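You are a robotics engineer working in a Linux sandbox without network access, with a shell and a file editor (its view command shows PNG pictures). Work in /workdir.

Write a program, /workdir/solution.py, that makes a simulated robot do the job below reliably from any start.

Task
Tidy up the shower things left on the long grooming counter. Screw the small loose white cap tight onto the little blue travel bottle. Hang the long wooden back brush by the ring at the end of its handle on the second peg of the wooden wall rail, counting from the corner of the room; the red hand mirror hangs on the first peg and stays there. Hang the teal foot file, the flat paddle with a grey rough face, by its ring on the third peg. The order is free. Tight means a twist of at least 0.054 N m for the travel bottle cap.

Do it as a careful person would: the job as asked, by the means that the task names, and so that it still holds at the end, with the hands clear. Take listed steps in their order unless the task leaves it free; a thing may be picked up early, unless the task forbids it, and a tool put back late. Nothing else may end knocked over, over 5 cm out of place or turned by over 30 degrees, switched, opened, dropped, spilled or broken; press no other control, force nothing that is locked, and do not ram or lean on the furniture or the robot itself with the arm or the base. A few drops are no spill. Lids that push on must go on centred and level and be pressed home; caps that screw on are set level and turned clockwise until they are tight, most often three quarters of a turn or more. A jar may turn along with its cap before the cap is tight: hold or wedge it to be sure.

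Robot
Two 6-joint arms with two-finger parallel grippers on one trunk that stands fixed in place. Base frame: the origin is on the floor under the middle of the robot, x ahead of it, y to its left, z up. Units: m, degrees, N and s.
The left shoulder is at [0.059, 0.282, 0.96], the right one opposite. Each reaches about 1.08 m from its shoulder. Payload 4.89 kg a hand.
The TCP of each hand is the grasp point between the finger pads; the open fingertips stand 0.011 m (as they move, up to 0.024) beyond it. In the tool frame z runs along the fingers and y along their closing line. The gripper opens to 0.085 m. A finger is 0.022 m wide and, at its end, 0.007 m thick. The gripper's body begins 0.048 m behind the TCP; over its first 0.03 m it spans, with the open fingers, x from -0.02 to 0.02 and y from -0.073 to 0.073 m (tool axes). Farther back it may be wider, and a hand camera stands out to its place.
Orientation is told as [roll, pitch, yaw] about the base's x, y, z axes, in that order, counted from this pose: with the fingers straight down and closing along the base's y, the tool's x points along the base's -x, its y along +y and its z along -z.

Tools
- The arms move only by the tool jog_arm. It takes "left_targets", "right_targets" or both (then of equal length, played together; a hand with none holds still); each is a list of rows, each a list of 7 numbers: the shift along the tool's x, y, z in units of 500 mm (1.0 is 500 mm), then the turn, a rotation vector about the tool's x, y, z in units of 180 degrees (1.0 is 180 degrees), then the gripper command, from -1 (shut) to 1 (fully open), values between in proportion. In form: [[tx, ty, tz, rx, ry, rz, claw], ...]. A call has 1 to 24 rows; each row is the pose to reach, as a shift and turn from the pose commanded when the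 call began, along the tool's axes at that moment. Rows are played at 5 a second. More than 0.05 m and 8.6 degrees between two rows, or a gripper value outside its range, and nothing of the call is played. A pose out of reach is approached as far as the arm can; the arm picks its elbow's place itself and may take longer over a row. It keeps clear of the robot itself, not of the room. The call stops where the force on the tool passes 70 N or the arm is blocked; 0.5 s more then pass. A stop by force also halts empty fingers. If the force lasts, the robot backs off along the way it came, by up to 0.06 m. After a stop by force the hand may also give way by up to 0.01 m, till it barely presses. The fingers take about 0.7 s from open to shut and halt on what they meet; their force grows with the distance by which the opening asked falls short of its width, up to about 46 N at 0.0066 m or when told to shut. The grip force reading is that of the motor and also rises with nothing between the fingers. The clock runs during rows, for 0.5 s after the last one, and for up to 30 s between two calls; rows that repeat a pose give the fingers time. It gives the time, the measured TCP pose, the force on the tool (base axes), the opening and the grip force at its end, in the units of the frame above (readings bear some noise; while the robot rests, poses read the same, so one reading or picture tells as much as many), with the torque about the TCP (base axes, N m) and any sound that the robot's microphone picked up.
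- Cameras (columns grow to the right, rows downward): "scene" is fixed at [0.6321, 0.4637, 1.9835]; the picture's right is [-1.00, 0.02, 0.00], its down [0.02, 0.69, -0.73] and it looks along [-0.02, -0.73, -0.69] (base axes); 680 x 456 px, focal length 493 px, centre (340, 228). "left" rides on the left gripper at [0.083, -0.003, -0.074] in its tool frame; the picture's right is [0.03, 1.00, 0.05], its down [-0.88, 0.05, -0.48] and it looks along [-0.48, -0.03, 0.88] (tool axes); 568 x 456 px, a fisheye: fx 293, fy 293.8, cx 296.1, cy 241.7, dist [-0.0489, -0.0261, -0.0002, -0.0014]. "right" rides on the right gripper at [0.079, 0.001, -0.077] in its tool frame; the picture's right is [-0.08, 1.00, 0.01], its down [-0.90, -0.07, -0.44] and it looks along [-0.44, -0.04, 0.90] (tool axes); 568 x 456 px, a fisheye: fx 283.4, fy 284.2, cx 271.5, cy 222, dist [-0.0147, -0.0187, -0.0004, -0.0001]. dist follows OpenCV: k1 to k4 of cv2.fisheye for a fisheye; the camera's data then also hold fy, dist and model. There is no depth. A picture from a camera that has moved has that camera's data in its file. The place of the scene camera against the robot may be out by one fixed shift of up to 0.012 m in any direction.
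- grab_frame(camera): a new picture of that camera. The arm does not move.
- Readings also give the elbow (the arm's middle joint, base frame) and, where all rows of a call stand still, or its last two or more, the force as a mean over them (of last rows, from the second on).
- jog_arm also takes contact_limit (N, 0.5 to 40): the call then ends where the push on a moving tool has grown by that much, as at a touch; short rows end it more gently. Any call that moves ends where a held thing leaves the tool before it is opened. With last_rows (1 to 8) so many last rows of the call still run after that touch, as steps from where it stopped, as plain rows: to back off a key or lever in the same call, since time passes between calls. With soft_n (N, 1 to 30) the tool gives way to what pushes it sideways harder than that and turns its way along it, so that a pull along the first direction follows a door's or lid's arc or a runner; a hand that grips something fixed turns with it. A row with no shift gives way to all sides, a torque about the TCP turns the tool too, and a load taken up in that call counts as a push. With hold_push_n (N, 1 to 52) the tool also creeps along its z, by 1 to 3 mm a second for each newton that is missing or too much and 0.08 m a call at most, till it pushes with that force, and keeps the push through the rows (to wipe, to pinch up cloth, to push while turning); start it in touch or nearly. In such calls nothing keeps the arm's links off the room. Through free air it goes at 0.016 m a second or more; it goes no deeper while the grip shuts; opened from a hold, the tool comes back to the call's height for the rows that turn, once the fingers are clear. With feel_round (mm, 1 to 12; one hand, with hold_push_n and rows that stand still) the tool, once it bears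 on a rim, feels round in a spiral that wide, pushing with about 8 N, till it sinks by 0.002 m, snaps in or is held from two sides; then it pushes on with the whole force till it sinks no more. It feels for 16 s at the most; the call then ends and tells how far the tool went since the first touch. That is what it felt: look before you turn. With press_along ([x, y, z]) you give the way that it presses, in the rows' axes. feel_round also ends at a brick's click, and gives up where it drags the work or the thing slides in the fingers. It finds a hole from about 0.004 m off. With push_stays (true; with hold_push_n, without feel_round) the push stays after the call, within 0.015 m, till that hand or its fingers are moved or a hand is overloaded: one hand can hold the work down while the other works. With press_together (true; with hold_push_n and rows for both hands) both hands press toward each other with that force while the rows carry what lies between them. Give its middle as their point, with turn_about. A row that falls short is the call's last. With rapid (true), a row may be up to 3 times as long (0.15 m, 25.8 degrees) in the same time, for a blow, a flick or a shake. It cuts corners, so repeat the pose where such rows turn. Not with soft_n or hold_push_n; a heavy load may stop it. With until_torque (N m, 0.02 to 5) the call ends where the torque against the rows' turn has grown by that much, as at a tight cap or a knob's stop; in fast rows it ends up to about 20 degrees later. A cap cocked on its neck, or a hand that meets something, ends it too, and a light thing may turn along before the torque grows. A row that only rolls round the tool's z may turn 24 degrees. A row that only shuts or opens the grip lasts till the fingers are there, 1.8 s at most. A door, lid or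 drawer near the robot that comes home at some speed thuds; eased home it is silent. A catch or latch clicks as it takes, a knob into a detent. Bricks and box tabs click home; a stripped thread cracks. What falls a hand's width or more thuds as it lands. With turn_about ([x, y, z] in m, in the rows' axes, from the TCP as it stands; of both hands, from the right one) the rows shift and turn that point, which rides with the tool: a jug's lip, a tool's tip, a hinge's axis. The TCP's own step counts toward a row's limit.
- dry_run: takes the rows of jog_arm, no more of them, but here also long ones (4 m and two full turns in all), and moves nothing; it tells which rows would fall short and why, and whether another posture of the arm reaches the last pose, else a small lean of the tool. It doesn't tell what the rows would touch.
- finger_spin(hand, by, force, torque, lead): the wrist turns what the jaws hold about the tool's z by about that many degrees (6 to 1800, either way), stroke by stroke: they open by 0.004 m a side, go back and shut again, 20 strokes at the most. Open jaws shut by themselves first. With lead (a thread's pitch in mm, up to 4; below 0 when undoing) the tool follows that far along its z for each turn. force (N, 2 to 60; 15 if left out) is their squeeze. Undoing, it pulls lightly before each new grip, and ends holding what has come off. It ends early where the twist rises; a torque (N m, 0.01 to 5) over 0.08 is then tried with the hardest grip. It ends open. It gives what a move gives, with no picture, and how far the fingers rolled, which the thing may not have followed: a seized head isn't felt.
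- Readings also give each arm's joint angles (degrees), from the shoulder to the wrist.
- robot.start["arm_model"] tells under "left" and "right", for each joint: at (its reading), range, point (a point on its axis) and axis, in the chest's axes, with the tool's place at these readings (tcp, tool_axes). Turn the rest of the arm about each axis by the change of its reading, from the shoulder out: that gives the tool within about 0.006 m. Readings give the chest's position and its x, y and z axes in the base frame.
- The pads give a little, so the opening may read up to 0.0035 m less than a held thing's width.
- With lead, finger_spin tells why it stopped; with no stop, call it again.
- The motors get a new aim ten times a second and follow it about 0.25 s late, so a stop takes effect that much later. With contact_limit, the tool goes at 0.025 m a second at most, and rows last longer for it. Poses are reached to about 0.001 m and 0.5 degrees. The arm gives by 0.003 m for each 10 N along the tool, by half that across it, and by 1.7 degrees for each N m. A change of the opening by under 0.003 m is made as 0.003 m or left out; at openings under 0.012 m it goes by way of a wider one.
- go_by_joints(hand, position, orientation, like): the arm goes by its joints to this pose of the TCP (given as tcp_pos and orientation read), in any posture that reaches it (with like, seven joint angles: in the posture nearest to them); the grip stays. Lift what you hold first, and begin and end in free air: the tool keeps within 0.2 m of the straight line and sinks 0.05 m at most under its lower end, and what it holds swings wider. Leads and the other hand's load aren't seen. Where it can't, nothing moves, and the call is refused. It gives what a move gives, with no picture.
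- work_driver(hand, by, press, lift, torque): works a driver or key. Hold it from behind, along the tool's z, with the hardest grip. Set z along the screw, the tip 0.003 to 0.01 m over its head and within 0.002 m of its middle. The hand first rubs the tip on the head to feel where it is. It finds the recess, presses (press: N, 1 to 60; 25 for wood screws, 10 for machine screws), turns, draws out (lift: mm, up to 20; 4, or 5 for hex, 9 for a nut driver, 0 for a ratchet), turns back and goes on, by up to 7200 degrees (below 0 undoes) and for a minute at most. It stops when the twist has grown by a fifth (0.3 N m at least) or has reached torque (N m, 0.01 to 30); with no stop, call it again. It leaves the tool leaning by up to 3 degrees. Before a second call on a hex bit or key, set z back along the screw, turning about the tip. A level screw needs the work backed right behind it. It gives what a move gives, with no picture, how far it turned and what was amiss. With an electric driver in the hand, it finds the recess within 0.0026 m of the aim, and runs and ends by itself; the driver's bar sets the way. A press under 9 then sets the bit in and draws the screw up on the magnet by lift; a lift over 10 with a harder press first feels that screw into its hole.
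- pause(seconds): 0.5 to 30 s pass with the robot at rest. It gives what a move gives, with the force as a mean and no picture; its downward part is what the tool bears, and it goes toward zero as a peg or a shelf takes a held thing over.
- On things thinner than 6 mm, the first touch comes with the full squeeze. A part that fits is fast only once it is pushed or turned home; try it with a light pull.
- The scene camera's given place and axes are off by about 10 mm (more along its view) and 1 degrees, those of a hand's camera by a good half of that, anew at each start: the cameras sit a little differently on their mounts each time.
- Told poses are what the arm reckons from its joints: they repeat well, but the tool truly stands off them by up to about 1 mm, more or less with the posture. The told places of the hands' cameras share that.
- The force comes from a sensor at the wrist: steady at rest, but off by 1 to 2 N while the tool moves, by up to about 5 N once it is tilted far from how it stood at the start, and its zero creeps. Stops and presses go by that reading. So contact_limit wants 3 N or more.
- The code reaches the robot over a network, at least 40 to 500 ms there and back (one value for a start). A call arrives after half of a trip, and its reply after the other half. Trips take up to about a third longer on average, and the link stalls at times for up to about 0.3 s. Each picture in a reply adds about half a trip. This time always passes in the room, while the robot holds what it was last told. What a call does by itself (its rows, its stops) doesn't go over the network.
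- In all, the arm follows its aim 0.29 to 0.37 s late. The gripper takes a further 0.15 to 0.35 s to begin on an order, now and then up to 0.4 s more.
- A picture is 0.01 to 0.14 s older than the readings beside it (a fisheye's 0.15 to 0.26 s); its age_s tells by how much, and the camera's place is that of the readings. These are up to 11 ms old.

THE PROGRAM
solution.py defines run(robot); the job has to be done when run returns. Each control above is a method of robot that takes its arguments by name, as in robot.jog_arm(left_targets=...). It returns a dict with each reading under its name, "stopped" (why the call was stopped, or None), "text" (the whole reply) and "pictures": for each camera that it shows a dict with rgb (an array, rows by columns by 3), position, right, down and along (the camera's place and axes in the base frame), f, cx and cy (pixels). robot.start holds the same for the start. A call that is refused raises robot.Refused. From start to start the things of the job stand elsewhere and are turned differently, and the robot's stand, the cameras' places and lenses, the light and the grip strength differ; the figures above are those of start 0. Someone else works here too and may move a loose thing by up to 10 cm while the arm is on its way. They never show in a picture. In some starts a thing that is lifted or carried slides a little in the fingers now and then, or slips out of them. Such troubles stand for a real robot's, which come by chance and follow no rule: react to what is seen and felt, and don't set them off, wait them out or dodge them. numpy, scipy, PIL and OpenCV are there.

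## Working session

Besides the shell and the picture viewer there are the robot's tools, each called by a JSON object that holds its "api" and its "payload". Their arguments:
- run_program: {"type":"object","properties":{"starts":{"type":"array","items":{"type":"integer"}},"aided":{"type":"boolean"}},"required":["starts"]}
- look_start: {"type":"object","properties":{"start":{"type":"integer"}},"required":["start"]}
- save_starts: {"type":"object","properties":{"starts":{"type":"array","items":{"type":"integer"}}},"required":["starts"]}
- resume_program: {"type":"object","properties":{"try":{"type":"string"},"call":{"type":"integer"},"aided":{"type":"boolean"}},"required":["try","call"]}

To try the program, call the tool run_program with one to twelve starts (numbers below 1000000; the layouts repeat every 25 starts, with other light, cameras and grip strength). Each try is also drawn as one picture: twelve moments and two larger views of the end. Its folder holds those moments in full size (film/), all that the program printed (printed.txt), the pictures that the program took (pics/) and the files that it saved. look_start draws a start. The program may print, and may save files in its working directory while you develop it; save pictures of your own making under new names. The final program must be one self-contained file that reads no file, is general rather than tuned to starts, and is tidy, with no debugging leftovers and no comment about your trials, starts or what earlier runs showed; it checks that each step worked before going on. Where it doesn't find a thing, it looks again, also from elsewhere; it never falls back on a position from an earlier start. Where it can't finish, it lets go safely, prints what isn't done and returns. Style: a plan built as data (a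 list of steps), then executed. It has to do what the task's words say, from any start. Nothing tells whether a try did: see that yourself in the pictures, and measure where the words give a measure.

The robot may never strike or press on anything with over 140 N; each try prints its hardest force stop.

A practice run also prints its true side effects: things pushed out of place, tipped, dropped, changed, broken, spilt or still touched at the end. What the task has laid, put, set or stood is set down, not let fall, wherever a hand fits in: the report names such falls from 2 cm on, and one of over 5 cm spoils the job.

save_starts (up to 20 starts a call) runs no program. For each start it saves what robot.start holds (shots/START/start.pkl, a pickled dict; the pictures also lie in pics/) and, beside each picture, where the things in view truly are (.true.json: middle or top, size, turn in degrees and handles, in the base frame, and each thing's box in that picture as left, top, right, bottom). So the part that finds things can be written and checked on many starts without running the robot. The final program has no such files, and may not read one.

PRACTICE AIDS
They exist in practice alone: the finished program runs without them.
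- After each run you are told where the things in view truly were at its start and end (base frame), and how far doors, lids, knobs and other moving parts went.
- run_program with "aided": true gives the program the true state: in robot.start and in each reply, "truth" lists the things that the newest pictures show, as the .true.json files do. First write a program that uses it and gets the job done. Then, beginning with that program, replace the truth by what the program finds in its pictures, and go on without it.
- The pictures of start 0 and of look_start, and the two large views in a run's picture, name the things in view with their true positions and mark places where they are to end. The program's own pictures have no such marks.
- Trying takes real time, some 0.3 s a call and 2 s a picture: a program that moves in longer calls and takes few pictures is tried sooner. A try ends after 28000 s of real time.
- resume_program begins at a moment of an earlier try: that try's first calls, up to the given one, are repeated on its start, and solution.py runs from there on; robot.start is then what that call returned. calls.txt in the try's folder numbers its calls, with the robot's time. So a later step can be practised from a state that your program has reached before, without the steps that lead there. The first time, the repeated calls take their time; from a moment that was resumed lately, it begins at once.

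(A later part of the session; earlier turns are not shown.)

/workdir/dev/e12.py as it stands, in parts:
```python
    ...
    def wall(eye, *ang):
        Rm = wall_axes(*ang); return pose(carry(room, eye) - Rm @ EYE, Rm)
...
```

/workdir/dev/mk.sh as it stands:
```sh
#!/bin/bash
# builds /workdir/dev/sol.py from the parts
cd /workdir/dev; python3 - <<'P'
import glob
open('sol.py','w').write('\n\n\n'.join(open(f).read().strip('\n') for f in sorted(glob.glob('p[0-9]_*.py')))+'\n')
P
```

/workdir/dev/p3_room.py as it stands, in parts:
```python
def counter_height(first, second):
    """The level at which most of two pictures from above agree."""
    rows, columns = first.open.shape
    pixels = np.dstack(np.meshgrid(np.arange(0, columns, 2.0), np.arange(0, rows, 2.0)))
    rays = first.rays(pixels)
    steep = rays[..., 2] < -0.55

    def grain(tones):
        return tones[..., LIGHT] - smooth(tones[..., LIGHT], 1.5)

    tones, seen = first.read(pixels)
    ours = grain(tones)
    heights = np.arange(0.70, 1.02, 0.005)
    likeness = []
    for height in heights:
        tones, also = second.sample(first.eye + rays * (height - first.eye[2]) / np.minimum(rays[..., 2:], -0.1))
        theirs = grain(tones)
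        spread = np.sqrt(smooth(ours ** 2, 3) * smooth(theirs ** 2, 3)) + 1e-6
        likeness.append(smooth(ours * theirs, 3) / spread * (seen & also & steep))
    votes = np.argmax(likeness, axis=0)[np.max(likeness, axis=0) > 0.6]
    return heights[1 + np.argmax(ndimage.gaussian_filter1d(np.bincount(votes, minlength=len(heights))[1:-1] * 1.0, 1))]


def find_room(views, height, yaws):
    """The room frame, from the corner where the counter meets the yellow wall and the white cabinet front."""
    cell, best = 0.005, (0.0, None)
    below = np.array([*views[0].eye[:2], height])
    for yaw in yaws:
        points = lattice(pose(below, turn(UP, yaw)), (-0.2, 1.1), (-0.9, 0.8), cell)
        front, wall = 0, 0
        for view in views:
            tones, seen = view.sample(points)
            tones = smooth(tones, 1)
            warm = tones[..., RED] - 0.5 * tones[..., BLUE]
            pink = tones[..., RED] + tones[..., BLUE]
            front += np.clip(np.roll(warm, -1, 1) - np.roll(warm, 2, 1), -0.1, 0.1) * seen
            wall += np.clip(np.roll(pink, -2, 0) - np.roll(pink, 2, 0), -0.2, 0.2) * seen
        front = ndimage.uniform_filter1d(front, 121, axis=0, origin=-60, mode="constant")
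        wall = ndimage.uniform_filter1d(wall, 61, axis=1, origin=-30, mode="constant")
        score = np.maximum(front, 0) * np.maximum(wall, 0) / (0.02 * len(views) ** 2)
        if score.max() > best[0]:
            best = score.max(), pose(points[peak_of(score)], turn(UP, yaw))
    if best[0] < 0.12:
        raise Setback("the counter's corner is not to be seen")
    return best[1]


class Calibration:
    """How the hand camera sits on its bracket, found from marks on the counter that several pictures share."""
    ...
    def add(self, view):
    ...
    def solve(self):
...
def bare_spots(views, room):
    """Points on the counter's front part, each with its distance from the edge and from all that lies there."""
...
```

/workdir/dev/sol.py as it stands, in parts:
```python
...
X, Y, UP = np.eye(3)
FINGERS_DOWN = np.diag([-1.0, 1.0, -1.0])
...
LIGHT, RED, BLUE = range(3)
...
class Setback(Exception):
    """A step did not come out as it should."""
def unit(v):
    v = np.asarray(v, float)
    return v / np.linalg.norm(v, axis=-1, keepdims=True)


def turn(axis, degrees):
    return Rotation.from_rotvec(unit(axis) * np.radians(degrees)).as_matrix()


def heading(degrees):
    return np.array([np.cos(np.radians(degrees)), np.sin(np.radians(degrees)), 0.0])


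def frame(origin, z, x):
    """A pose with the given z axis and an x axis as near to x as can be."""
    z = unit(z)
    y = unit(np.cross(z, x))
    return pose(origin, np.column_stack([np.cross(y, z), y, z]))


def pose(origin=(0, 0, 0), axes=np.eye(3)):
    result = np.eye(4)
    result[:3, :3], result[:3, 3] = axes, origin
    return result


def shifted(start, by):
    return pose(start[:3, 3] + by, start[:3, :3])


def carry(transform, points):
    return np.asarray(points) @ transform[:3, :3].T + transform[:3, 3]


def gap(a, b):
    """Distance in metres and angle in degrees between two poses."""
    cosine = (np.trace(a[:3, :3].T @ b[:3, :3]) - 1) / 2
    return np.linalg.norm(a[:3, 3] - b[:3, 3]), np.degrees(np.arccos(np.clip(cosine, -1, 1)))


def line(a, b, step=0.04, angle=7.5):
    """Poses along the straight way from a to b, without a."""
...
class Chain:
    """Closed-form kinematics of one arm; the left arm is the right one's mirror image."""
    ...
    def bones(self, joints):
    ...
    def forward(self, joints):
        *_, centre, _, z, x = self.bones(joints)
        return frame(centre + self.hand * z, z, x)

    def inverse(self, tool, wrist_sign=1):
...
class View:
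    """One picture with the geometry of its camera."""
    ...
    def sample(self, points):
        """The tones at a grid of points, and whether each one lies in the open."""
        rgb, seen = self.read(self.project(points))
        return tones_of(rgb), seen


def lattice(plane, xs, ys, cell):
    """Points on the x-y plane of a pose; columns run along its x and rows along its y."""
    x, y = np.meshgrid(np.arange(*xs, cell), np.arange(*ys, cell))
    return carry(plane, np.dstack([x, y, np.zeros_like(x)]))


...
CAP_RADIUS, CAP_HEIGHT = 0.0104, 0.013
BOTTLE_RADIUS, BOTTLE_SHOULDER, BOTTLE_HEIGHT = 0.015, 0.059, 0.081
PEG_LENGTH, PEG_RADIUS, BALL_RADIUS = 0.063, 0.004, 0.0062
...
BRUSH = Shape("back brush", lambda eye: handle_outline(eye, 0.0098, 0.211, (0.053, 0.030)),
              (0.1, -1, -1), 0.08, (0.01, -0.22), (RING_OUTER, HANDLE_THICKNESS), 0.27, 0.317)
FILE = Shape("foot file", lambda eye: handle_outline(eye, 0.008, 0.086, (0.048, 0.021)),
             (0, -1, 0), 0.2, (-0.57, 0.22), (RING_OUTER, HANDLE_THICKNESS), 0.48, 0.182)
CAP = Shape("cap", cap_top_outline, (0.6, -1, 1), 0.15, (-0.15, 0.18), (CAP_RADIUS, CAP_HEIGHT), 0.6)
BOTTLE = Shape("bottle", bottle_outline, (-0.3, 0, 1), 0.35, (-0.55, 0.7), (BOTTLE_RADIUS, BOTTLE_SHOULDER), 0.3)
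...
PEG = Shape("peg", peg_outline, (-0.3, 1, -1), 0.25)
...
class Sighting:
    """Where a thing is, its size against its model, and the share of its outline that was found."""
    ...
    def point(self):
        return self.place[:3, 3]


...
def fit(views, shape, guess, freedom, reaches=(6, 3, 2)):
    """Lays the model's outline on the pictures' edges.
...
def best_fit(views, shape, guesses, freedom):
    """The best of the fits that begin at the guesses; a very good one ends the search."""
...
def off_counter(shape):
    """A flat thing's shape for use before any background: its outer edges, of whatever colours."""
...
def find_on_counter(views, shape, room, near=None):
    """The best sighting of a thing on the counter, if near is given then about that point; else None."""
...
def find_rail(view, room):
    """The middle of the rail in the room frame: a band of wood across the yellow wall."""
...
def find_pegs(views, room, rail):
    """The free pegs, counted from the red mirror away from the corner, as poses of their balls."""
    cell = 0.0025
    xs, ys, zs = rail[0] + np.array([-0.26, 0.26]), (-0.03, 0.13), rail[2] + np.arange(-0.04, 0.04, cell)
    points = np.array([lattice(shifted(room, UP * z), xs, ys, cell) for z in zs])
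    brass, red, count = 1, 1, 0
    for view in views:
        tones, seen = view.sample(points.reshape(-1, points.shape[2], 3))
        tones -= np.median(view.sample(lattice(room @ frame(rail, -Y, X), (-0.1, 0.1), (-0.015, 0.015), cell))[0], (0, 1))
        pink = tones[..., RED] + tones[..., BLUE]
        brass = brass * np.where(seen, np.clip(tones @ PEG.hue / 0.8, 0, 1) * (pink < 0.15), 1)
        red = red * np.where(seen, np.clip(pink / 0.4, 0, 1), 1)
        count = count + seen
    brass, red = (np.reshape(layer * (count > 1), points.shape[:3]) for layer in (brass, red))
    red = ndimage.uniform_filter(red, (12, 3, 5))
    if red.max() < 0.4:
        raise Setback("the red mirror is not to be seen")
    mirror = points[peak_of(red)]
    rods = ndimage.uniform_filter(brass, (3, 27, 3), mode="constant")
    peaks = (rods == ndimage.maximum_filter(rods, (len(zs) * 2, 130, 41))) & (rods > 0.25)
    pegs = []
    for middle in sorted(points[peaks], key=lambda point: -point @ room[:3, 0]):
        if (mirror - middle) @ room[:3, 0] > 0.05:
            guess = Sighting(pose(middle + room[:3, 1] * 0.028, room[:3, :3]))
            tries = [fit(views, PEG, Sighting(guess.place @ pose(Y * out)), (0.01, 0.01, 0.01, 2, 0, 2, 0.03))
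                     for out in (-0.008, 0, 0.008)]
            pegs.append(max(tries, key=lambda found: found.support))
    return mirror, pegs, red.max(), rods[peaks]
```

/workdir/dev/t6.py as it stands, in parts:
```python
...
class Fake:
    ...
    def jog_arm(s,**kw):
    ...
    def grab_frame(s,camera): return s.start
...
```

```bash
cd /workdir/dev; python3 - <<'E'
s=open('p4_shapes.py').read()
i=s.index("    pegs = []\n    for middle in sorted")
s=s[:i]+'''    pegs = []
    for middle in sorted(points[peaks], key=lambda point: -point @ room[:3, 0]):
        if (mirror - middle) @ room[:3, 0] > 0.05:
            found = max((fit(views, PEG, Sighting(pose(middle, room[:3, :3]) @ pose(Y * out)),
                             (0.01, 0.01, 0.01, 2, 0, 2, 0.03)) for out in (0.02, 0.028, 0.036)),
                        key=lambda sighting: sighting.support)
            pegs += [found.point] * bool(found.support > 0.68)
    spacing = -np.diff(np.array([mirror] + pegs[:2]) @ room[:3, 0])
    if len(pegs) < 2 or np.ptp(spacing) > 0.03:
        raise Setback("the pegs beside the mirror are not to be seen")
    return {number: frame(ball, UP, pegs[0] - pegs[1]) for number, ball in enumerate(pegs[:2], 2)}


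def hangs_on(view, peg):
    """Whether a handle stands out from the yellow wall right under the peg."""
    for depth in np.arange(0, PEG_LENGTH, 0.005):
        points = lattice(peg @ frame(-Y * depth, -Y, X), (-0.024, 0.025), (-0.085, -0.045), 0.004)
        tones, seen = view.sample(points[:, ::6])
        step = tones[:, 1:2] - tones[:, ::2]
        if np.mean(seen.all(axis=1) & np.all(step[..., BLUE] + np.abs(step[..., RED]) > 0.12, axis=1)) > 0.6:
            return True
    return False
'''
s=s.replace('"""The free pegs, counted from the red mirror away from the corner, as poses of their balls."""','"""The two pegs after the red mirror\'s, by their numbers, as poses of their balls with y out of the wall."""')
open('p4_shapes.py','w').write(s)
s=open('p3_room.py').read()
s=s.replace("    return best[1]\n","    return best[1] @ pose(X * 0.025)\n")
open('p3_room.py','w').write(s)
s=open('p1_geometry.py').read()
s=s.replace('''def frame(origin''','''def bearing(direction):
    return np.degrees(np.arctan2(direction[1], direction[0]))


def frame(origin''')
open('p1_geometry.py','w').write(s)
E
cat > p5_arm.py <<'E'
EYE = np.array([0.08, 0.0, -0.077])
FINGERTIPS = 0.023
KEEP_OUT = {
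    "wall": [(-0.06, -0.3, -1.0), (1.0, 0.0, 2.0)],
    "rail and what hangs on it": [(0.05, 0.0, 0.14), (0.52, 0.09, 0.53)],
    "counter and what lies on it": [(-0.04, 0.0, -1.0), (1.0, 3.0, 0.085)],
    "appliances and wall cabinets": [(0.44, 0.0, 0.0), (1.0, 3.0, 2.0)],
    "jugs and tall bottles": [(0.17, 0.82, 0.0), (1.0, 3.0, 0.22)],
}


class Arm:
    """One arm with its readings and its ways of moving."""

    def __init__(self, robot, readings, side):
        self.robot, self.readings, self.side = robot, readings, side
        self.chain = Chain(robot.start, side)
        self.opening = self.read("width")

    def read(self, name):
        return self.readings[f"{self.side}_{name}"]

    @property
    def tool(self):
        axes = Rotation.from_euler("xyz", self.read("orientation"), degrees=True).as_matrix()
        return pose(self.read("tcp_pos"), axes @ FINGERS_DOWN)

    @property
    def joints(self):
        return np.delete(self.read("joint angles"), 2)

    def posture(self, tool):
        return self.chain.inverse(tool, np.sign(self.joints[4]))

    def reaches(self, *tools):
        """Whether the poses leave the elbow bent, the hand clear of the forearm and the roll short of its stops."""
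        return all(joints is not None and joints[2] > 14 and abs(joints[4]) < 151 and abs(joints[5]) < 168
                   for joints in map(self.posture, tools))

    def within_reach(self, tool):
        """The pose, drawn toward the shoulder as far as is needed to reach it."""
        inward = heading(bearing(self.chain.root - tool[:3, 3]))
        for distance in np.arange(0, 0.25, 0.005):
            if self.reaches(shifted(tool, inward * distance)):
                return shifted(tool, inward * distance)
        raise Setback(f"a place is out of the {self.side} hand's reach")

    def play(self, poses, **options):
        """Goes through the poses; tells whether a limit on contact or torque ended the move."""
        goal = poses[-1]
        while poses:
            start = self.tool
            steps = [np.linalg.inv(start) @ p for p in itertools.takewhile(lambda p: gap(start, p)[1] < 150, poses[:24])]
            rows = [[*step[:3, 3] / 0.5, *Rotation.from_matrix(step[:3, :3]).as_rotvec() / np.pi,
                     min(self.opening / 0.0425 - 1, 1)] for step in steps]
            self.readings.update(self.robot.jog_arm(**{f"{self.side}_targets": np.array(rows).tolist()}, **options))
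            stopped = self.readings["stopped"]
            if stopped and "asked" in stopped:
                return True
            if stopped or "out of reach" in self.readings["text"]:
                raise Setback(stopped or f"the {self.side} hand fell short of {goal[:3, 3].round(2)}")
            poses = poses[len(steps):]
        return False

    def move(self, goal, step=0.04, angle=7.5, **options):
        return self.play(line(self.tool, goal, step, angle), **options)

    def grip(self, opening):
        self.opening = opening
        self.play([self.tool])

    def postures_to(self, joints, count):
        start = self.posture(self.tool)
        return np.linspace(self.joints if start is None else start, joints, count)

    def swing(self, joints, step=0.04, angle=7.5):
        """Turns all joints evenly to the given angles."""
        fine = [self.chain.forward(between) for between in self.postures_to(joints, 300)]
        poses = fine[:1]
        for now, after in zip(fine, fine[1:]):
            if np.any(np.greater(gap(poses[-1], after), (step, angle))):
                poses.append(now)
        self.play(poses[1:] + fine[-1:])

    def change_posture(self, joints):
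        tool = self.chain.forward(joints)
        angles = Rotation.from_matrix(tool[:3, :3] @ FINGERS_DOWN).as_euler("xyz", degrees=True)
        self.readings.update(self.robot.go_by_joints(hand=self.side, position=tool[:3, 3].tolist(),
                                                     orientation=angles.tolist(), like=np.insert(joints, 2, 0).tolist()))
        if np.abs(self.joints - joints).max() > 10:
            raise Setback(f"the {self.side} arm did not take its posture")

    def clearances(self, joints, room, trailing):
        """The room between each part of the arm and each box to keep out of; a load may trail toward the tool's -x."""
        _, elbow, wrist, centre, across, z, x = self.chain.bones(joints)
        tcp = centre + self.chain.hand * z
        balls = [(elbow, 0.07), (elbow + 0.138 * across, 0.07), ((elbow + wrist) / 2, 0.045), (wrist, 0.06),
                 (wrist + self.chain.offset * across, 0.06), (centre, 0.06), (tcp - 0.09 * z, 0.06),
                 (tcp - 0.1 * z + 0.07 * x, 0.035), (tcp, 0.02), (tcp - trailing * x, 0.03)]
        points = carry(np.linalg.inv(room), [point for point, _ in balls])[:, None]
        low, high = np.swapaxes(list(KEEP_OUT.values()), 0, 1)
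        beyond = np.maximum(low - points, points - high)
        distance = np.linalg.norm(np.maximum(beyond, 0), axis=2) + np.minimum(beyond.max(axis=2), 0)
        return distance - [[radius] for _, radius in balls]

    def way_is_clear(self, goal, room, trailing):
        """Whether a swing to the pose keeps out of the boxes, or at least goes no deeper than its ends lie."""
        rooms = np.array([self.clearances(joints, room, trailing)
                          for joints in self.postures_to(self.posture(goal), 25)])
        return np.all(rooms > np.minimum(np.minimum(rooms[0], rooms[-1]), 0) - 0.012)
E
cat > p6_job.py <<'E'
HOVER = 0.125
CAPPING_HOVER = 0.145
ROLL_STOP = -165
PITCH = 0.0027
TIGHT = 0.054


def looking_down(eye, yaw, lean=0, side=0):
    axes = turn(UP, yaw) @ turn(Y, -lean) @ turn(X, side + 180)
    return pose(eye - axes @ EYE, axes)


def looking_at_wall(eye, yaw, tilt):
    axes = turn(UP, yaw) @ turn(X, tilt) @ frame(eye, -Y, UP)[:3, :3] @ turn(UP, 20)
    return pose(eye - axes @ EYE, axes)


def above(point, height, yaw):
    return frame(point + UP * height, -UP, heading(yaw))


def clear_of(tool, bottle):
    """Whether a hand that points down at the counter has room beside the bottle."""
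    along, across, _ = np.abs(carry(np.linalg.inv(tool), bottle))
    return along > 0.036 or across > 0.066


def ring_on(peg, depth, yaw, tilt, slant):
    """The pose of a ring at a depth behind the peg's ball, turned so that the arm can hold it there."""
    return peg @ pose(-Y * depth, turn(Y, slant) @ turn(UP, yaw) @ turn(X, tilt)) @ frame((0, 0, 0), Y, UP)


@dataclass
class Load:
    """A thing in the right hand: its pose in the tool's axes, and the tool's pose when it was taken."""
    shape: Shape
    held: Sighting
    taken_at: np.ndarray


class Job:
    """What is known of the room so far, and the steps that can be done in it."""

    def __init__(self, robot):
        self.robot, self.readings = robot, dict(robot.start)
        self.right, self.left = Arm(robot, self.readings, "right"), Arm(robot, self.readings, "left")
        self.room = self.calibration = self.pegs = self.load = self.bottle_home = self.bottle = self.left_rest = None
        self.overview, self.aside, self.turned = [], np.zeros(3), 0.0

    # Looking

    def rest(self, seconds=0.5):
        self.readings.update(self.robot.pause(seconds=seconds))

    def look(self):
        self.rest()
        picture = self.robot.grab_frame(camera="right")["pictures"]["right"]
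        return View(picture, self.calibration.mount if self.calibration else np.zeros(6))

    def look_from(self, tool):
        self.travel(self.right.within_reach(tool))
        return self.look()

    def survey(self):
        """Pictures of the counter from four sides; they are kept till something is taken or goes amiss."""
        if not self.overview:
            self.right.opening = 0.085
            self.overview = [self.look_from(self.room @ looking_down(eye + self.aside, *angles)) for eye, *angles in (
                ((0.03, 0.28, 0.30), 180, 0, -20), ((0.14, 0.58, 0.30), 90, 0, -15),
                ((0.0, 0.60, 0.32), 190, 0, 12), ((0.12, 0.32, 0.30), 270, 15, 15))]
        return self.overview

    def find(self, shape, views=None, near=None):
        found = find_on_counter(views or self.survey(), shape, self.room, near)
        if found is None:
            raise Setback(f"the {shape.name} is not to be seen")
        return found

    def follow(self, shape, sighting, hover):
        """Looks at a thing from the pose that hover gives for it, till it is where it was last seen."""
        for _ in range(3):
            last, sighting = sighting, self.find(shape, [self.look_from(hover(sighting))], sighting.point)
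            if np.all(np.less(gap(last.place, sighting.place), (0.012, 5))):
                return sighting
        raise Setback(f"the {shape.name} does not stay in its place")

    def pinpoint(self, shape, sighting, height, yaw):
        """Measures a round thing from two opposite sides, so that the camera's errors cancel."""
        views = [self.look_from(above(sighting.point, height, side)) for side in (yaw + 180, yaw)]
        found = best_fit(views, shape, [sighting], (0.01, 0.01, 0.003, 0, 0, 0, 0.03))
        if found.support < 0.6:
            raise Setback(f"the {shape.name} is not where it was")
        return found

    def confirm(self, shape, sighting):
        """A last look, from close by, at a thing that is about to be taken."""
        found = fit([self.look()], shape, sighting, (0.003, 0.003, 0, 0, 0, bool(shape.length), 0.02), (10, 4, 2))
        if found.support < 0.35 or gap(found.place, sighting.place)[0] > 0.006:
            raise Setback(f"the {shape.name} is not where it was")

    def bare_spot(self, near, radius, suits):
        points, free = bare_spots(self.survey(), self.room)
        for spot in sorted(points[free > radius], key=lambda point: np.linalg.norm(point - near)):
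            if suits(spot):
                return spot
        raise Setback("there is no bare place on the counter")

    # Moving

    def hub(self, yaw):
        return self.room @ above(np.array([0.09, 0.42, 0.0]), 0.2, yaw)

    def outward(self, point):
        return bearing(point - self.right.chain.root)

    def travel(self, goal, arm=None):
        """Swings a hand to a pose through free air, if need be by way of a place that is clear of everything."""
        arm = arm or self.right
        trailing = 0.0
        if arm is self.right and self.load:
            trailing = max(self.load.shape.length - self.load.held.point[0], 0)
        if not arm.way_is_clear(goal, self.room, trailing):
            self._swing(arm, self.left_rest if arm is self.left else self.hub(-90), trailing)
        self._swing(arm, goal, trailing)

    def _swing(self, arm, goal, trailing):
        if not arm.way_is_clear(goal, self.room, trailing):
            raise Setback(f"the {arm.side} arm has no clear way")
        arm.swing(arm.posture(goal), 0.025 if self.load else 0.04)

    def rise(self, height):
        """Takes the right hand up to a height over the counter, as straight as its reach allows."""
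        tool = self.right.tool
        if tool[2, 3] < self.room[2, 3] + height - 0.005:
            way = line(tool, shifted(tool, UP * (self.room[2, 3] + height - tool[2, 3])), 0.012)
            self.right.play([self.right.within_reach(step) for step in way])

    def take(self, shape, sighting, grasp, opening, squeeze, width):
        """Comes down on a thing with the fingers at the opening, and checks that they shut on its width."""
        self.right.opening = opening
        self.right.move(self.right.within_reach(shifted(grasp, UP * 0.05)), 0.02)
        self.confirm(shape, sighting)
        self.right.move(shifted(grasp, UP * 0.035), 0.02)
        if self.right.move(grasp, 0.004, contact_limit=5) and gap(self.right.tool, grasp)[0] > 0.003:
            raise Setback(f"the fingers met something beside the {shape.name}")
        self.right.grip(squeeze)
        if abs(self.right.read("width") - width) > 0.005:
            raise Setback(f"the fingers missed the {shape.name}")
        held = np.linalg.inv(self.right.tool) @ sighting.place
        held[1, 3] = 0
        self.load, self.overview = Load(shape, Sighting(held, sighting.size), grasp), []

    def check_load(self):
        if self.right.read("width") < self.right.opening + 0.0015:
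            raise Setback(f"the {self.load.shape.name} has slipped out")

    def set_down(self, at):
        """Lowers the load till the counter bears it, with the tool near the given pose, and lets go."""
        self.right.move(shifted(at, UP * 0.016), 0.005, contact_limit=5)
        self.right.move(shifted(at, -UP * 0.002), 0.002, contact_limit=3)
        self.let_go()
        self.rise(CAPPING_HOVER)

    def let_go(self):
        self.load = None
        self.right.grip(max(self.right.read("width") + 0.016, 0.036))

    def recover(self):
        """Lets go of everything safely, brings the hands into free air, and shifts the places to look from."""
        tool = np.linalg.inv(self.room) @ self.right.tool
        if self.load and self.right.read("width") < self.right.opening + 0.0015 or not self.load:
            self.let_go()
        if tool[1, 3] < 0.16 and tool[2, 3] > 0.25:
            self.right.move(self.right.within_reach(self.right.tool @ pose(-UP * 0.1)), 0.01)
        if not self.load or self.load.shape is not BOTTLE:
            self.rise(CAPPING_HOVER)
        self.release_bottle()
        if self.load:
            if self.load.shape is not BOTTLE:
                self.travel(self.right.within_reach(shifted(self.load.taken_at, UP * 0.1)))
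            self.set_down(self.load.taken_at)
        self.overview, self.aside = [], turn(UP, 120) @ self.aside + (0.02, 0.02, 0.01)

    # Getting to know the room

    def park_left(self):
        """Turns the left wrist over, so that the hand can come in level, and leaves it out of the way."""
        self.left.opening = 0.05
        if self.left.joints[4] > 0:
            self.left.swing(np.array([-30, -20, 95, 75, 90, 0]))
            self.left.swing(np.array([-30, -20, 95, -5, 25, 0]))
        self.left.change_posture(np.array([-30, -20, 95, -25, -25, 0]))
        self.left_rest = self.left.tool

    def find_counter(self):
        views = [self.look()]
        tool = self.right.tool
        self.right.move(shifted(tool, (0, 0.15, 0) if tool[1, 3] < -0.17 else (0.04, -0.17, -0.02)))
        views.append(self.look())
        self.room = find_room(views, counter_height(*views), np.arange(-60, 61, 1.5))

    def calibrate(self):
        calibration = Calibration(self.room)
        for view in self.survey():
            calibration.add(view)
        calibration.solve()
        self.calibration, self.room[2, 3] = calibration, calibration.height

    def touch_counter(self):
        """Feels the counter's height with the shut fingertips, which also settles the camera's place."""
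        bottle = self.find(BOTTLE).point
        spot = self.bare_spot(self.hub(0)[:3, 3], 0.05, lambda point: np.linalg.norm(point - bottle) > 0.11)
        yaw = self.outward(spot) + 180
        self.right.opening = 0.0
        view = self.look_from(above(spot, CAPPING_HOVER, yaw))
        self.right.move(above(spot, FINGERTIPS + 0.035, yaw), 0.02)
        if (not self.right.move(above(spot, FINGERTIPS + 0.008, yaw), 0.004, contact_limit=4)
                and not self.right.move(above(spot, FINGERTIPS - 0.012, yaw), 0.001, contact_limit=3)):
            raise Setback("the counter was not felt")
        height = self.right.tool[2, 3] - FINGERTIPS
        self.rise(CAPPING_HOVER)
        if abs(height - self.room[2, 3]) > 0.008:
            raise Setback("the counter was felt at another height than it was seen")
        self.calibration.height, self.calibration.doubt, self.room[2, 3] = height, 0.0001, height
        self.calibration.add(view)
        self.calibration.solve()

    def find_pegs(self):
        self.right.opening = 0.03
        views = [self.look_from(self.room @ looking_at_wall(self.aside + (0.0, 0.33, 0.52), 56, 10))]
        rail = find_rail(views[0], self.room)
        for offset, yaw, tilt in (((-0.155, 0.2, 0.06), 45, 15), ((0.0, 0.21, 0.02), 40, 5)):
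            views.append(self.look_from(self.room @ looking_at_wall(rail + offset + self.aside / 2, yaw, tilt)))
        self.pegs = find_pegs(views, self.room, rail)

    # Hanging

    def handle_grasp(self, thing, from_ring, bottle):
        """A grasp across the handle near the given distance from the ring, with the camera over the ring."""
        for twist, more in itertools.product((0, 5, -5), (0, -0.01, 0.012, -0.02)):
            tips = thing.place @ pose((-from_ring - more, 0, 0.0004 * abs(twist) - 0.003), turn(X, 180 + twist))
            grasp = tips @ pose(-UP * FINGERTIPS)
            if self.right.reaches(grasp, shifted(grasp, UP * 0.035)) and (bottle is None or clear_of(grasp, bottle)):
                return grasp
        return None

    def pick_by_handle(self, shape, from_ring):
        def hover(sighting):
            return above(carry(sighting.place, -X * (from_ring + 0.02)), HOVER, bearing(sighting.place[:3, 0]))

        thing, bottle = self.find(shape), find_on_counter(self.survey(), BOTTLE, self.room)
        if bottle and self.handle_grasp(thing, from_ring, bottle.point) is None:
            self.shift_bottle(lambda spot: np.linalg.norm((spot - hover(thing)[:3, 3])[:2]) > 0.11)
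            thing, bottle = self.find(shape), None
        self.right.opening = 0.04
        thing = self.follow(shape, thing, hover)
        bottle = find_on_counter([self.look()], BOTTLE, self.room, thing.point) or bottle
        grasp = self.handle_grasp(thing, from_ring, bottle and bottle.point)
        if grasp is None:
            raise Setback(f"the {shape.name} cannot be reached")
        self.take(shape, thing, grasp, 0.036, 0.0, 0.0185)
        self.rise(HOVER)

    def measure_ring(self):
        """Finds anew how the ring lies in the hand, since it may have slid or sagged."""
        view, held, tool = self.look(), self.load.held, self.right.tool
        self.check_load()
        changes = sorted(itertools.product(np.arange(-8, 9), np.arange(-4, 5)), key=lambda change: np.hypot(*change))
        guesses = [Sighting(tool @ pose(X * 0.003 * slide, turn(Y, 5 * sag)) @ held.place, held.size)
                   for slide, sag in changes]
        found = best_fit([view], off_counter(self.load.shape), guesses, (0.01, 0.003, 0.005, 1, 2, 2, 0))
        if found.support < 0.7:
            raise Setback(f"the ring of the {self.load.shape.name} is not to be seen in the hand")
        held.place = np.linalg.inv(tool) @ found.place

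    def holding_at(self, place):
        return place @ np.linalg.inv(self.load.held.place)

    def threading_way(self, peg):
        """Ring poses before the ball, just past it and on the shaft, as square and upright as the arm can hold them."""
        attitudes = itertools.product(range(0, 40, 3), (0, 5, 10, 15), range(0, 41, 4))
        for attitude in sorted(attitudes, key=lambda a: np.hypot(a[0], a[1]) ** 2 / 40 + 0.3 * a[1] + 0.4 * a[2]):
            over_ball = ring_on(peg, 0, *attitude)
            way = [over_ball @ pose(UP * 0.03), over_ball @ pose(-UP * 0.003), ring_on(peg, 0.031, *attitude)]
            if self.right.reaches(*map(self.holding_at, way)):
                return way
        raise Setback("the peg is out of reach")

    def thread(self, peg):
        """Passes the ring over the peg and lowers it; tells whether the peg bears it, and backs out if not."""
        self.measure_ring()
        before, past, home = map(self.holding_at, self.threading_way(peg))
        self.right.move(before, 0.015)
        self.right.play(line(before, past, 0.003) + line(past, home, 0.004), contact_limit=6)
        depth = -carry(np.linalg.inv(peg) @ self.right.tool, self.load.held.point)[1]
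        level = self.right.tool
        if depth > 0.016 and self.right.move(shifted(level, -UP * 0.016), 0.0015, contact_limit=3):
            return True
        self.right.play(line(self.right.tool, level, 0.004) + line(level, before, 0.006))
        return False

    def leave_hanging(self, peg):
        """Opens the fingers, eases the handle between them to the plumb, and backs away."""
        plumb = [self.holding_at(ring_on(shifted(peg, -UP * 0.007), 0.031, yaw, 10, slant))
                 for slant, yaw in itertools.product(range(0, 41, 4), range(24, 61, 3))]
        self.let_go()
        self.right.move(next(filter(self.right.reaches, plumb), self.right.tool), 0.004, 3)
        self.right.move(self.right.within_reach(self.right.tool @ pose(-UP * 0.1)), 0.012)

    def hang(self, shape, from_ring, number):
        peg = self.pegs[number]
        self.pick_by_handle(shape, from_ring)
        self.travel(self.hub(-90))
        self.measure_ring()
        before = self.holding_at(self.threading_way(peg)[0])
        self.travel(self.right.within_reach(shifted(before, peg[:3, :3] @ (-0.05, 0.08, 0))))
        self.right.move(before, 0.02)
        if not any(self.thread(peg @ pose(0.003 * nudge)) for nudge in (0 * X, 0 * X, X, -X, UP, -UP)):
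            raise Setback(f"the {shape.name} did not go onto its peg")
        self.leave_hanging(peg)
        if not any(hangs_on(self.look(), peg) for _ in range(3)):
            raise Setback(f"the {shape.name} is not to be seen on its peg")

    # Moving the bottle

    def side_hold(self, spot):
        """The left hand's pose round a bottle that stands at the spot."""
        along = unit(heading(bearing(spot - self.left.chain.root)) - UP * 0.325)
        return frame(spot + UP * 0.043 - along * 0.01, along, UP)

    def can_cap_at(self, spot):
        return self.left.reaches(self.side_hold(spot) @ pose(UP * 0.01)) and self.right.reaches(
            above(spot, HOVER, self.outward(spot) - 90))

    def carry_bottle(self, to):
        """Takes the bottle from above, carries it just clear of the counter and stands it at the spot."""
        self.right.opening = 0.046
        bottle = self.follow(BOTTLE, self.find(BOTTLE),
                             lambda seen: above(seen.point, CAPPING_HOVER, self.outward(seen.point) + 180))
        way = (to - bottle.point) * (1, 1, 0)
        grasps = (above(bottle.point, 0.05, self.outward(bottle.point) + 180) @ pose(axes=turn(Y, -lean))
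                  @ pose(-UP * 0.013) for lean in range(0, 25, 4))
        grasp = next((g for g in grasps if self.right.reaches(shifted(g, UP * 0.06), shifted(g, way + UP * 0.06))), None)
        if grasp is None:
            raise Setback("the bottle is out of reach")
        self.take(BOTTLE, bottle, grasp, 0.046, 2 * BOTTLE_RADIUS * bottle.size - 0.004, 2 * BOTTLE_RADIUS)
        if self.bottle_home is None:
            self.bottle_home = bottle.point
        self.right.move(shifted(grasp, UP * 0.016), 0.006)
        if self.right.move(shifted(grasp, way + UP * 0.016), 0.005, contact_limit=5):
            raise Setback("the bottle met something on its way")
        self.check_load()
        self.set_down(shifted(grasp, way))
        self.find(BOTTLE, [self.look()], to)

    def shift_bottle(self, suits):
        self.carry_bottle(self.bare_spot(self.find(BOTTLE).point, 0.04, lambda at: suits(at) and self.can_cap_at(at)))

    def bring_bottle_within_reach(self):
        if not self.can_cap_at(self.find(BOTTLE).point):
            self.shift_bottle(lambda spot: self.can_cap_at(spot + 0.02 * heading(bearing(spot))))

    def put_bottle_back(self):
        if self.bottle_home is not None:
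            self.carry_bottle(self.bottle_home)

    # Capping

    def pick_cap(self, bottle):
        cap = self.find(CAP)
        self.right.opening = 0.036
        cap = self.follow(CAP, cap, lambda seen: above(seen.point, HOVER, self.outward(seen.point) + 90))
        cap = self.pinpoint(CAP, cap, HOVER, self.outward(cap.point) - 90)
        cap.place[2, 3] = self.room[2, 3]
        grasps = (above(cap.point, FINGERTIPS + 0.002, self.outward(cap.point) - yaw) for yaw in range(90, 300, 15))
        grasp = next((g for g in grasps if clear_of(g, bottle.point) and self.right.reaches(g)), None)
        if grasp is None:
            self.shift_bottle(lambda spot: np.linalg.norm(spot - cap.point) > 0.08)
            raise Setback("the bottle stood too near the cap")
        self.travel(self.right.within_reach(shifted(grasp, UP * 0.1)))
        self.take(CAP, cap, grasp, 0.036, 0.0, 2 * CAP_RADIUS)
        self.rise(CAPPING_HOVER)

    def hold_bottle(self, bottle):
        """Puts the left hand round the bottle, with the right one watching from above."""
        def hover(sighting):
            return above(sighting.point, CAPPING_HOVER, bearing(sighting.point - self.left.chain.root) + 90)

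        self.travel(self.side_hold(bottle.point + UP * 0.07) @ pose(-UP * 0.12), self.left)
        bottle = self.follow(BOTTLE, bottle, hover)
        if not self.can_cap_at(bottle.point):
            raise Setback("the bottle is out of reach")
        hold = self.side_hold(bottle.point)
        self.left.move(hold @ pose(-UP * 0.07), 0.02)
        self.confirm(BOTTLE, bottle)
        if self.left.move(hold, 0.005, contact_limit=6):
            raise Setback("the left hand met something on its way to the bottle")
        self.left.grip(2 * BOTTLE_RADIUS * bottle.size - 0.004)
        if self.left.read("width") < self.left.opening + 0.0015:
            raise Setback("the left hand missed the bottle")
        self.bottle = self.pinpoint(BOTTLE, bottle, CAPPING_HOVER, bearing(hold[:3, 2]) - 90)

    def release_bottle(self):
        self.bottle = None
        if self.left_rest is not None and gap(self.left.tool, self.left_rest)[0] > 0.02:
            self.left.grip(0.05)
            self.left.move(self.left.tool @ pose(-UP * 0.07), 0.01)
            self.left.move(shifted(self.left.tool, UP * 0.08))
            self.left.swing(self.left.posture(self.left_rest))

    def on_neck(self, height, roll):
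        """The right hand's pose over the bottle's mouth, with its last joint at the given angle."""
        tool = above(self.bottle.point, BOTTLE_HEIGHT * self.bottle.size + height, self.outward(self.bottle.point) - 90)
        return tool @ pose(axes=turn(UP, roll - self.right.posture(tool)[5]))

    def screw(self, degrees, angle, **options):
        return self.right.move(self.right.tool @ pose(UP * PITCH * degrees / 360, turn(UP, degrees)),
                               angle=angle, **options)

    def start_thread(self):
        """Feels the cap onto the neck and turns it; tells whether it then stands a light pull."""
        self.check_load()
        over = self.on_neck(0.036, ROLL_STOP + 12) @ pose(-self.load.held.point * (1, 1, 0))
        self.right.move(over, 0.01)
        if not self.right.move(shifted(over, -UP * 0.022), 0.001, contact_limit=3):
            raise Setback("the bottle's neck was not felt")
        self.right.play([self.right.tool] * 3, hold_push_n=6, feel_round=4)
        self.screw(-10, 2, hold_push_n=6)
        self.screw(110, 8, hold_push_n=6)
        low = self.right.tool
        if self.right.move(shifted(low, UP * 0.005), 0.0005, contact_limit=4):
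            return True
        self.right.move(shifted(low, UP * (over[2, 3] - low[2, 3])), 0.004)
        return False

    def put_cap_on(self):
        self.bring_bottle_within_reach()
        bottle = self.find(BOTTLE)
        self.pick_cap(bottle)
        self.hold_bottle(bottle)
        if not any(self.start_thread() for _ in range(3)):
            raise Setback("the cap did not take the thread")
        self.let_go()

    def twist(self):
        """The torque against clockwise turning, as a mean of some readings at rest."""
        readings = []
        for _ in range(3):
            self.rest()
            readings.append(self.right.read("moment")[2])
        return np.mean(readings)

    def tighten_cap(self):
        if self.bottle is None:
            self.hold_bottle(self.find(BOTTLE))
            self.right.opening = 0.036
            self.right.move(self.on_neck(0.04, ROLL_STOP))
        for _ in range(8):
            self.right.move(self.on_neck(0.016, ROLL_STOP), 0.005)
            self.right.grip(0.0)
            if abs(self.right.read("width") - 2 * CAP_RADIUS) > 0.004:
                raise Setback("the cap is not on the bottle")
            idle = self.twist()
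            if self.screw(46, 2, until_torque=0.1) or self.screw(46, 2, until_torque=0.1):
                for _ in range(12):
                    self.screw(1.5, 1.5)
                    if self.right.read("moment")[2] - idle > 2.5 * TIGHT and self.twist() - idle > 2 * TIGHT:
                        return
            self.right.grip(0.032)
        raise Setback("the cap did not get tight")

    def clear_hands(self):
        self.let_go()
        self.rise(CAPPING_HOVER)
        self.release_bottle()

    def withdraw(self):
        self.travel(shifted(self.hub(-120), UP * 0.06))
E
cat > p7_plan.py <<'E'
@dataclass(frozen=True)
class Step:
    name: str
    action: object
    arguments: tuple = ()
    needs: str = None
    tries: int = 4


PLAN = [
    Step("park the left arm", Job.park_left),
    Step("find the counter", Job.find_counter),
    Step("calibrate the camera", Job.calibrate, needs="find the counter"),
    Step("feel the counter's height", Job.touch_counter, needs="calibrate the camera"),
    Step("find the pegs", Job.find_pegs, needs="calibrate the camera"),
    Step("hang the back brush", Job.hang, (BRUSH, 0.08, 2), needs="find the pegs"),
    Step("hang the foot file", Job.hang, (FILE, 0.06, 3), needs="find the pegs"),
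    Step("put the cap on", Job.put_cap_on, needs="calibrate the camera"),
    Step("tighten the cap", Job.tighten_cap, needs="put the cap on"),
    Step("let go of the bottle", Job.clear_hands, needs="tighten the cap"),
    Step("put the bottle back", Job.put_bottle_back, needs="calibrate the camera"),
    Step("withdraw", Job.withdraw, needs="find the counter"),
]


def attempt(job, name, action, *arguments):
    try:
        action(job, *arguments)
    except (Setback, job.robot.Refused) as trouble:
        print(f"{name}: {trouble}")
        return False
    return True


def run(robot):
    job, done = Job(robot), [None]
    for step in PLAN:
        for _ in range(step.tries if step.needs in done else 0):
            if attempt(job, step.name, step.action, *step.arguments):
                done.append(step.name)
                break
            if job.room is not None:
                attempt(job, "recover", Job.recover)
    undone = [step.name for step in PLAN if step.name not in done]
    print("Not done: " + ", ".join(undone) if undone else "All done.")
E
./mk.sh; python3 -c "import sol"; wc -l sol.py
```

```text
1256 sol.py
```

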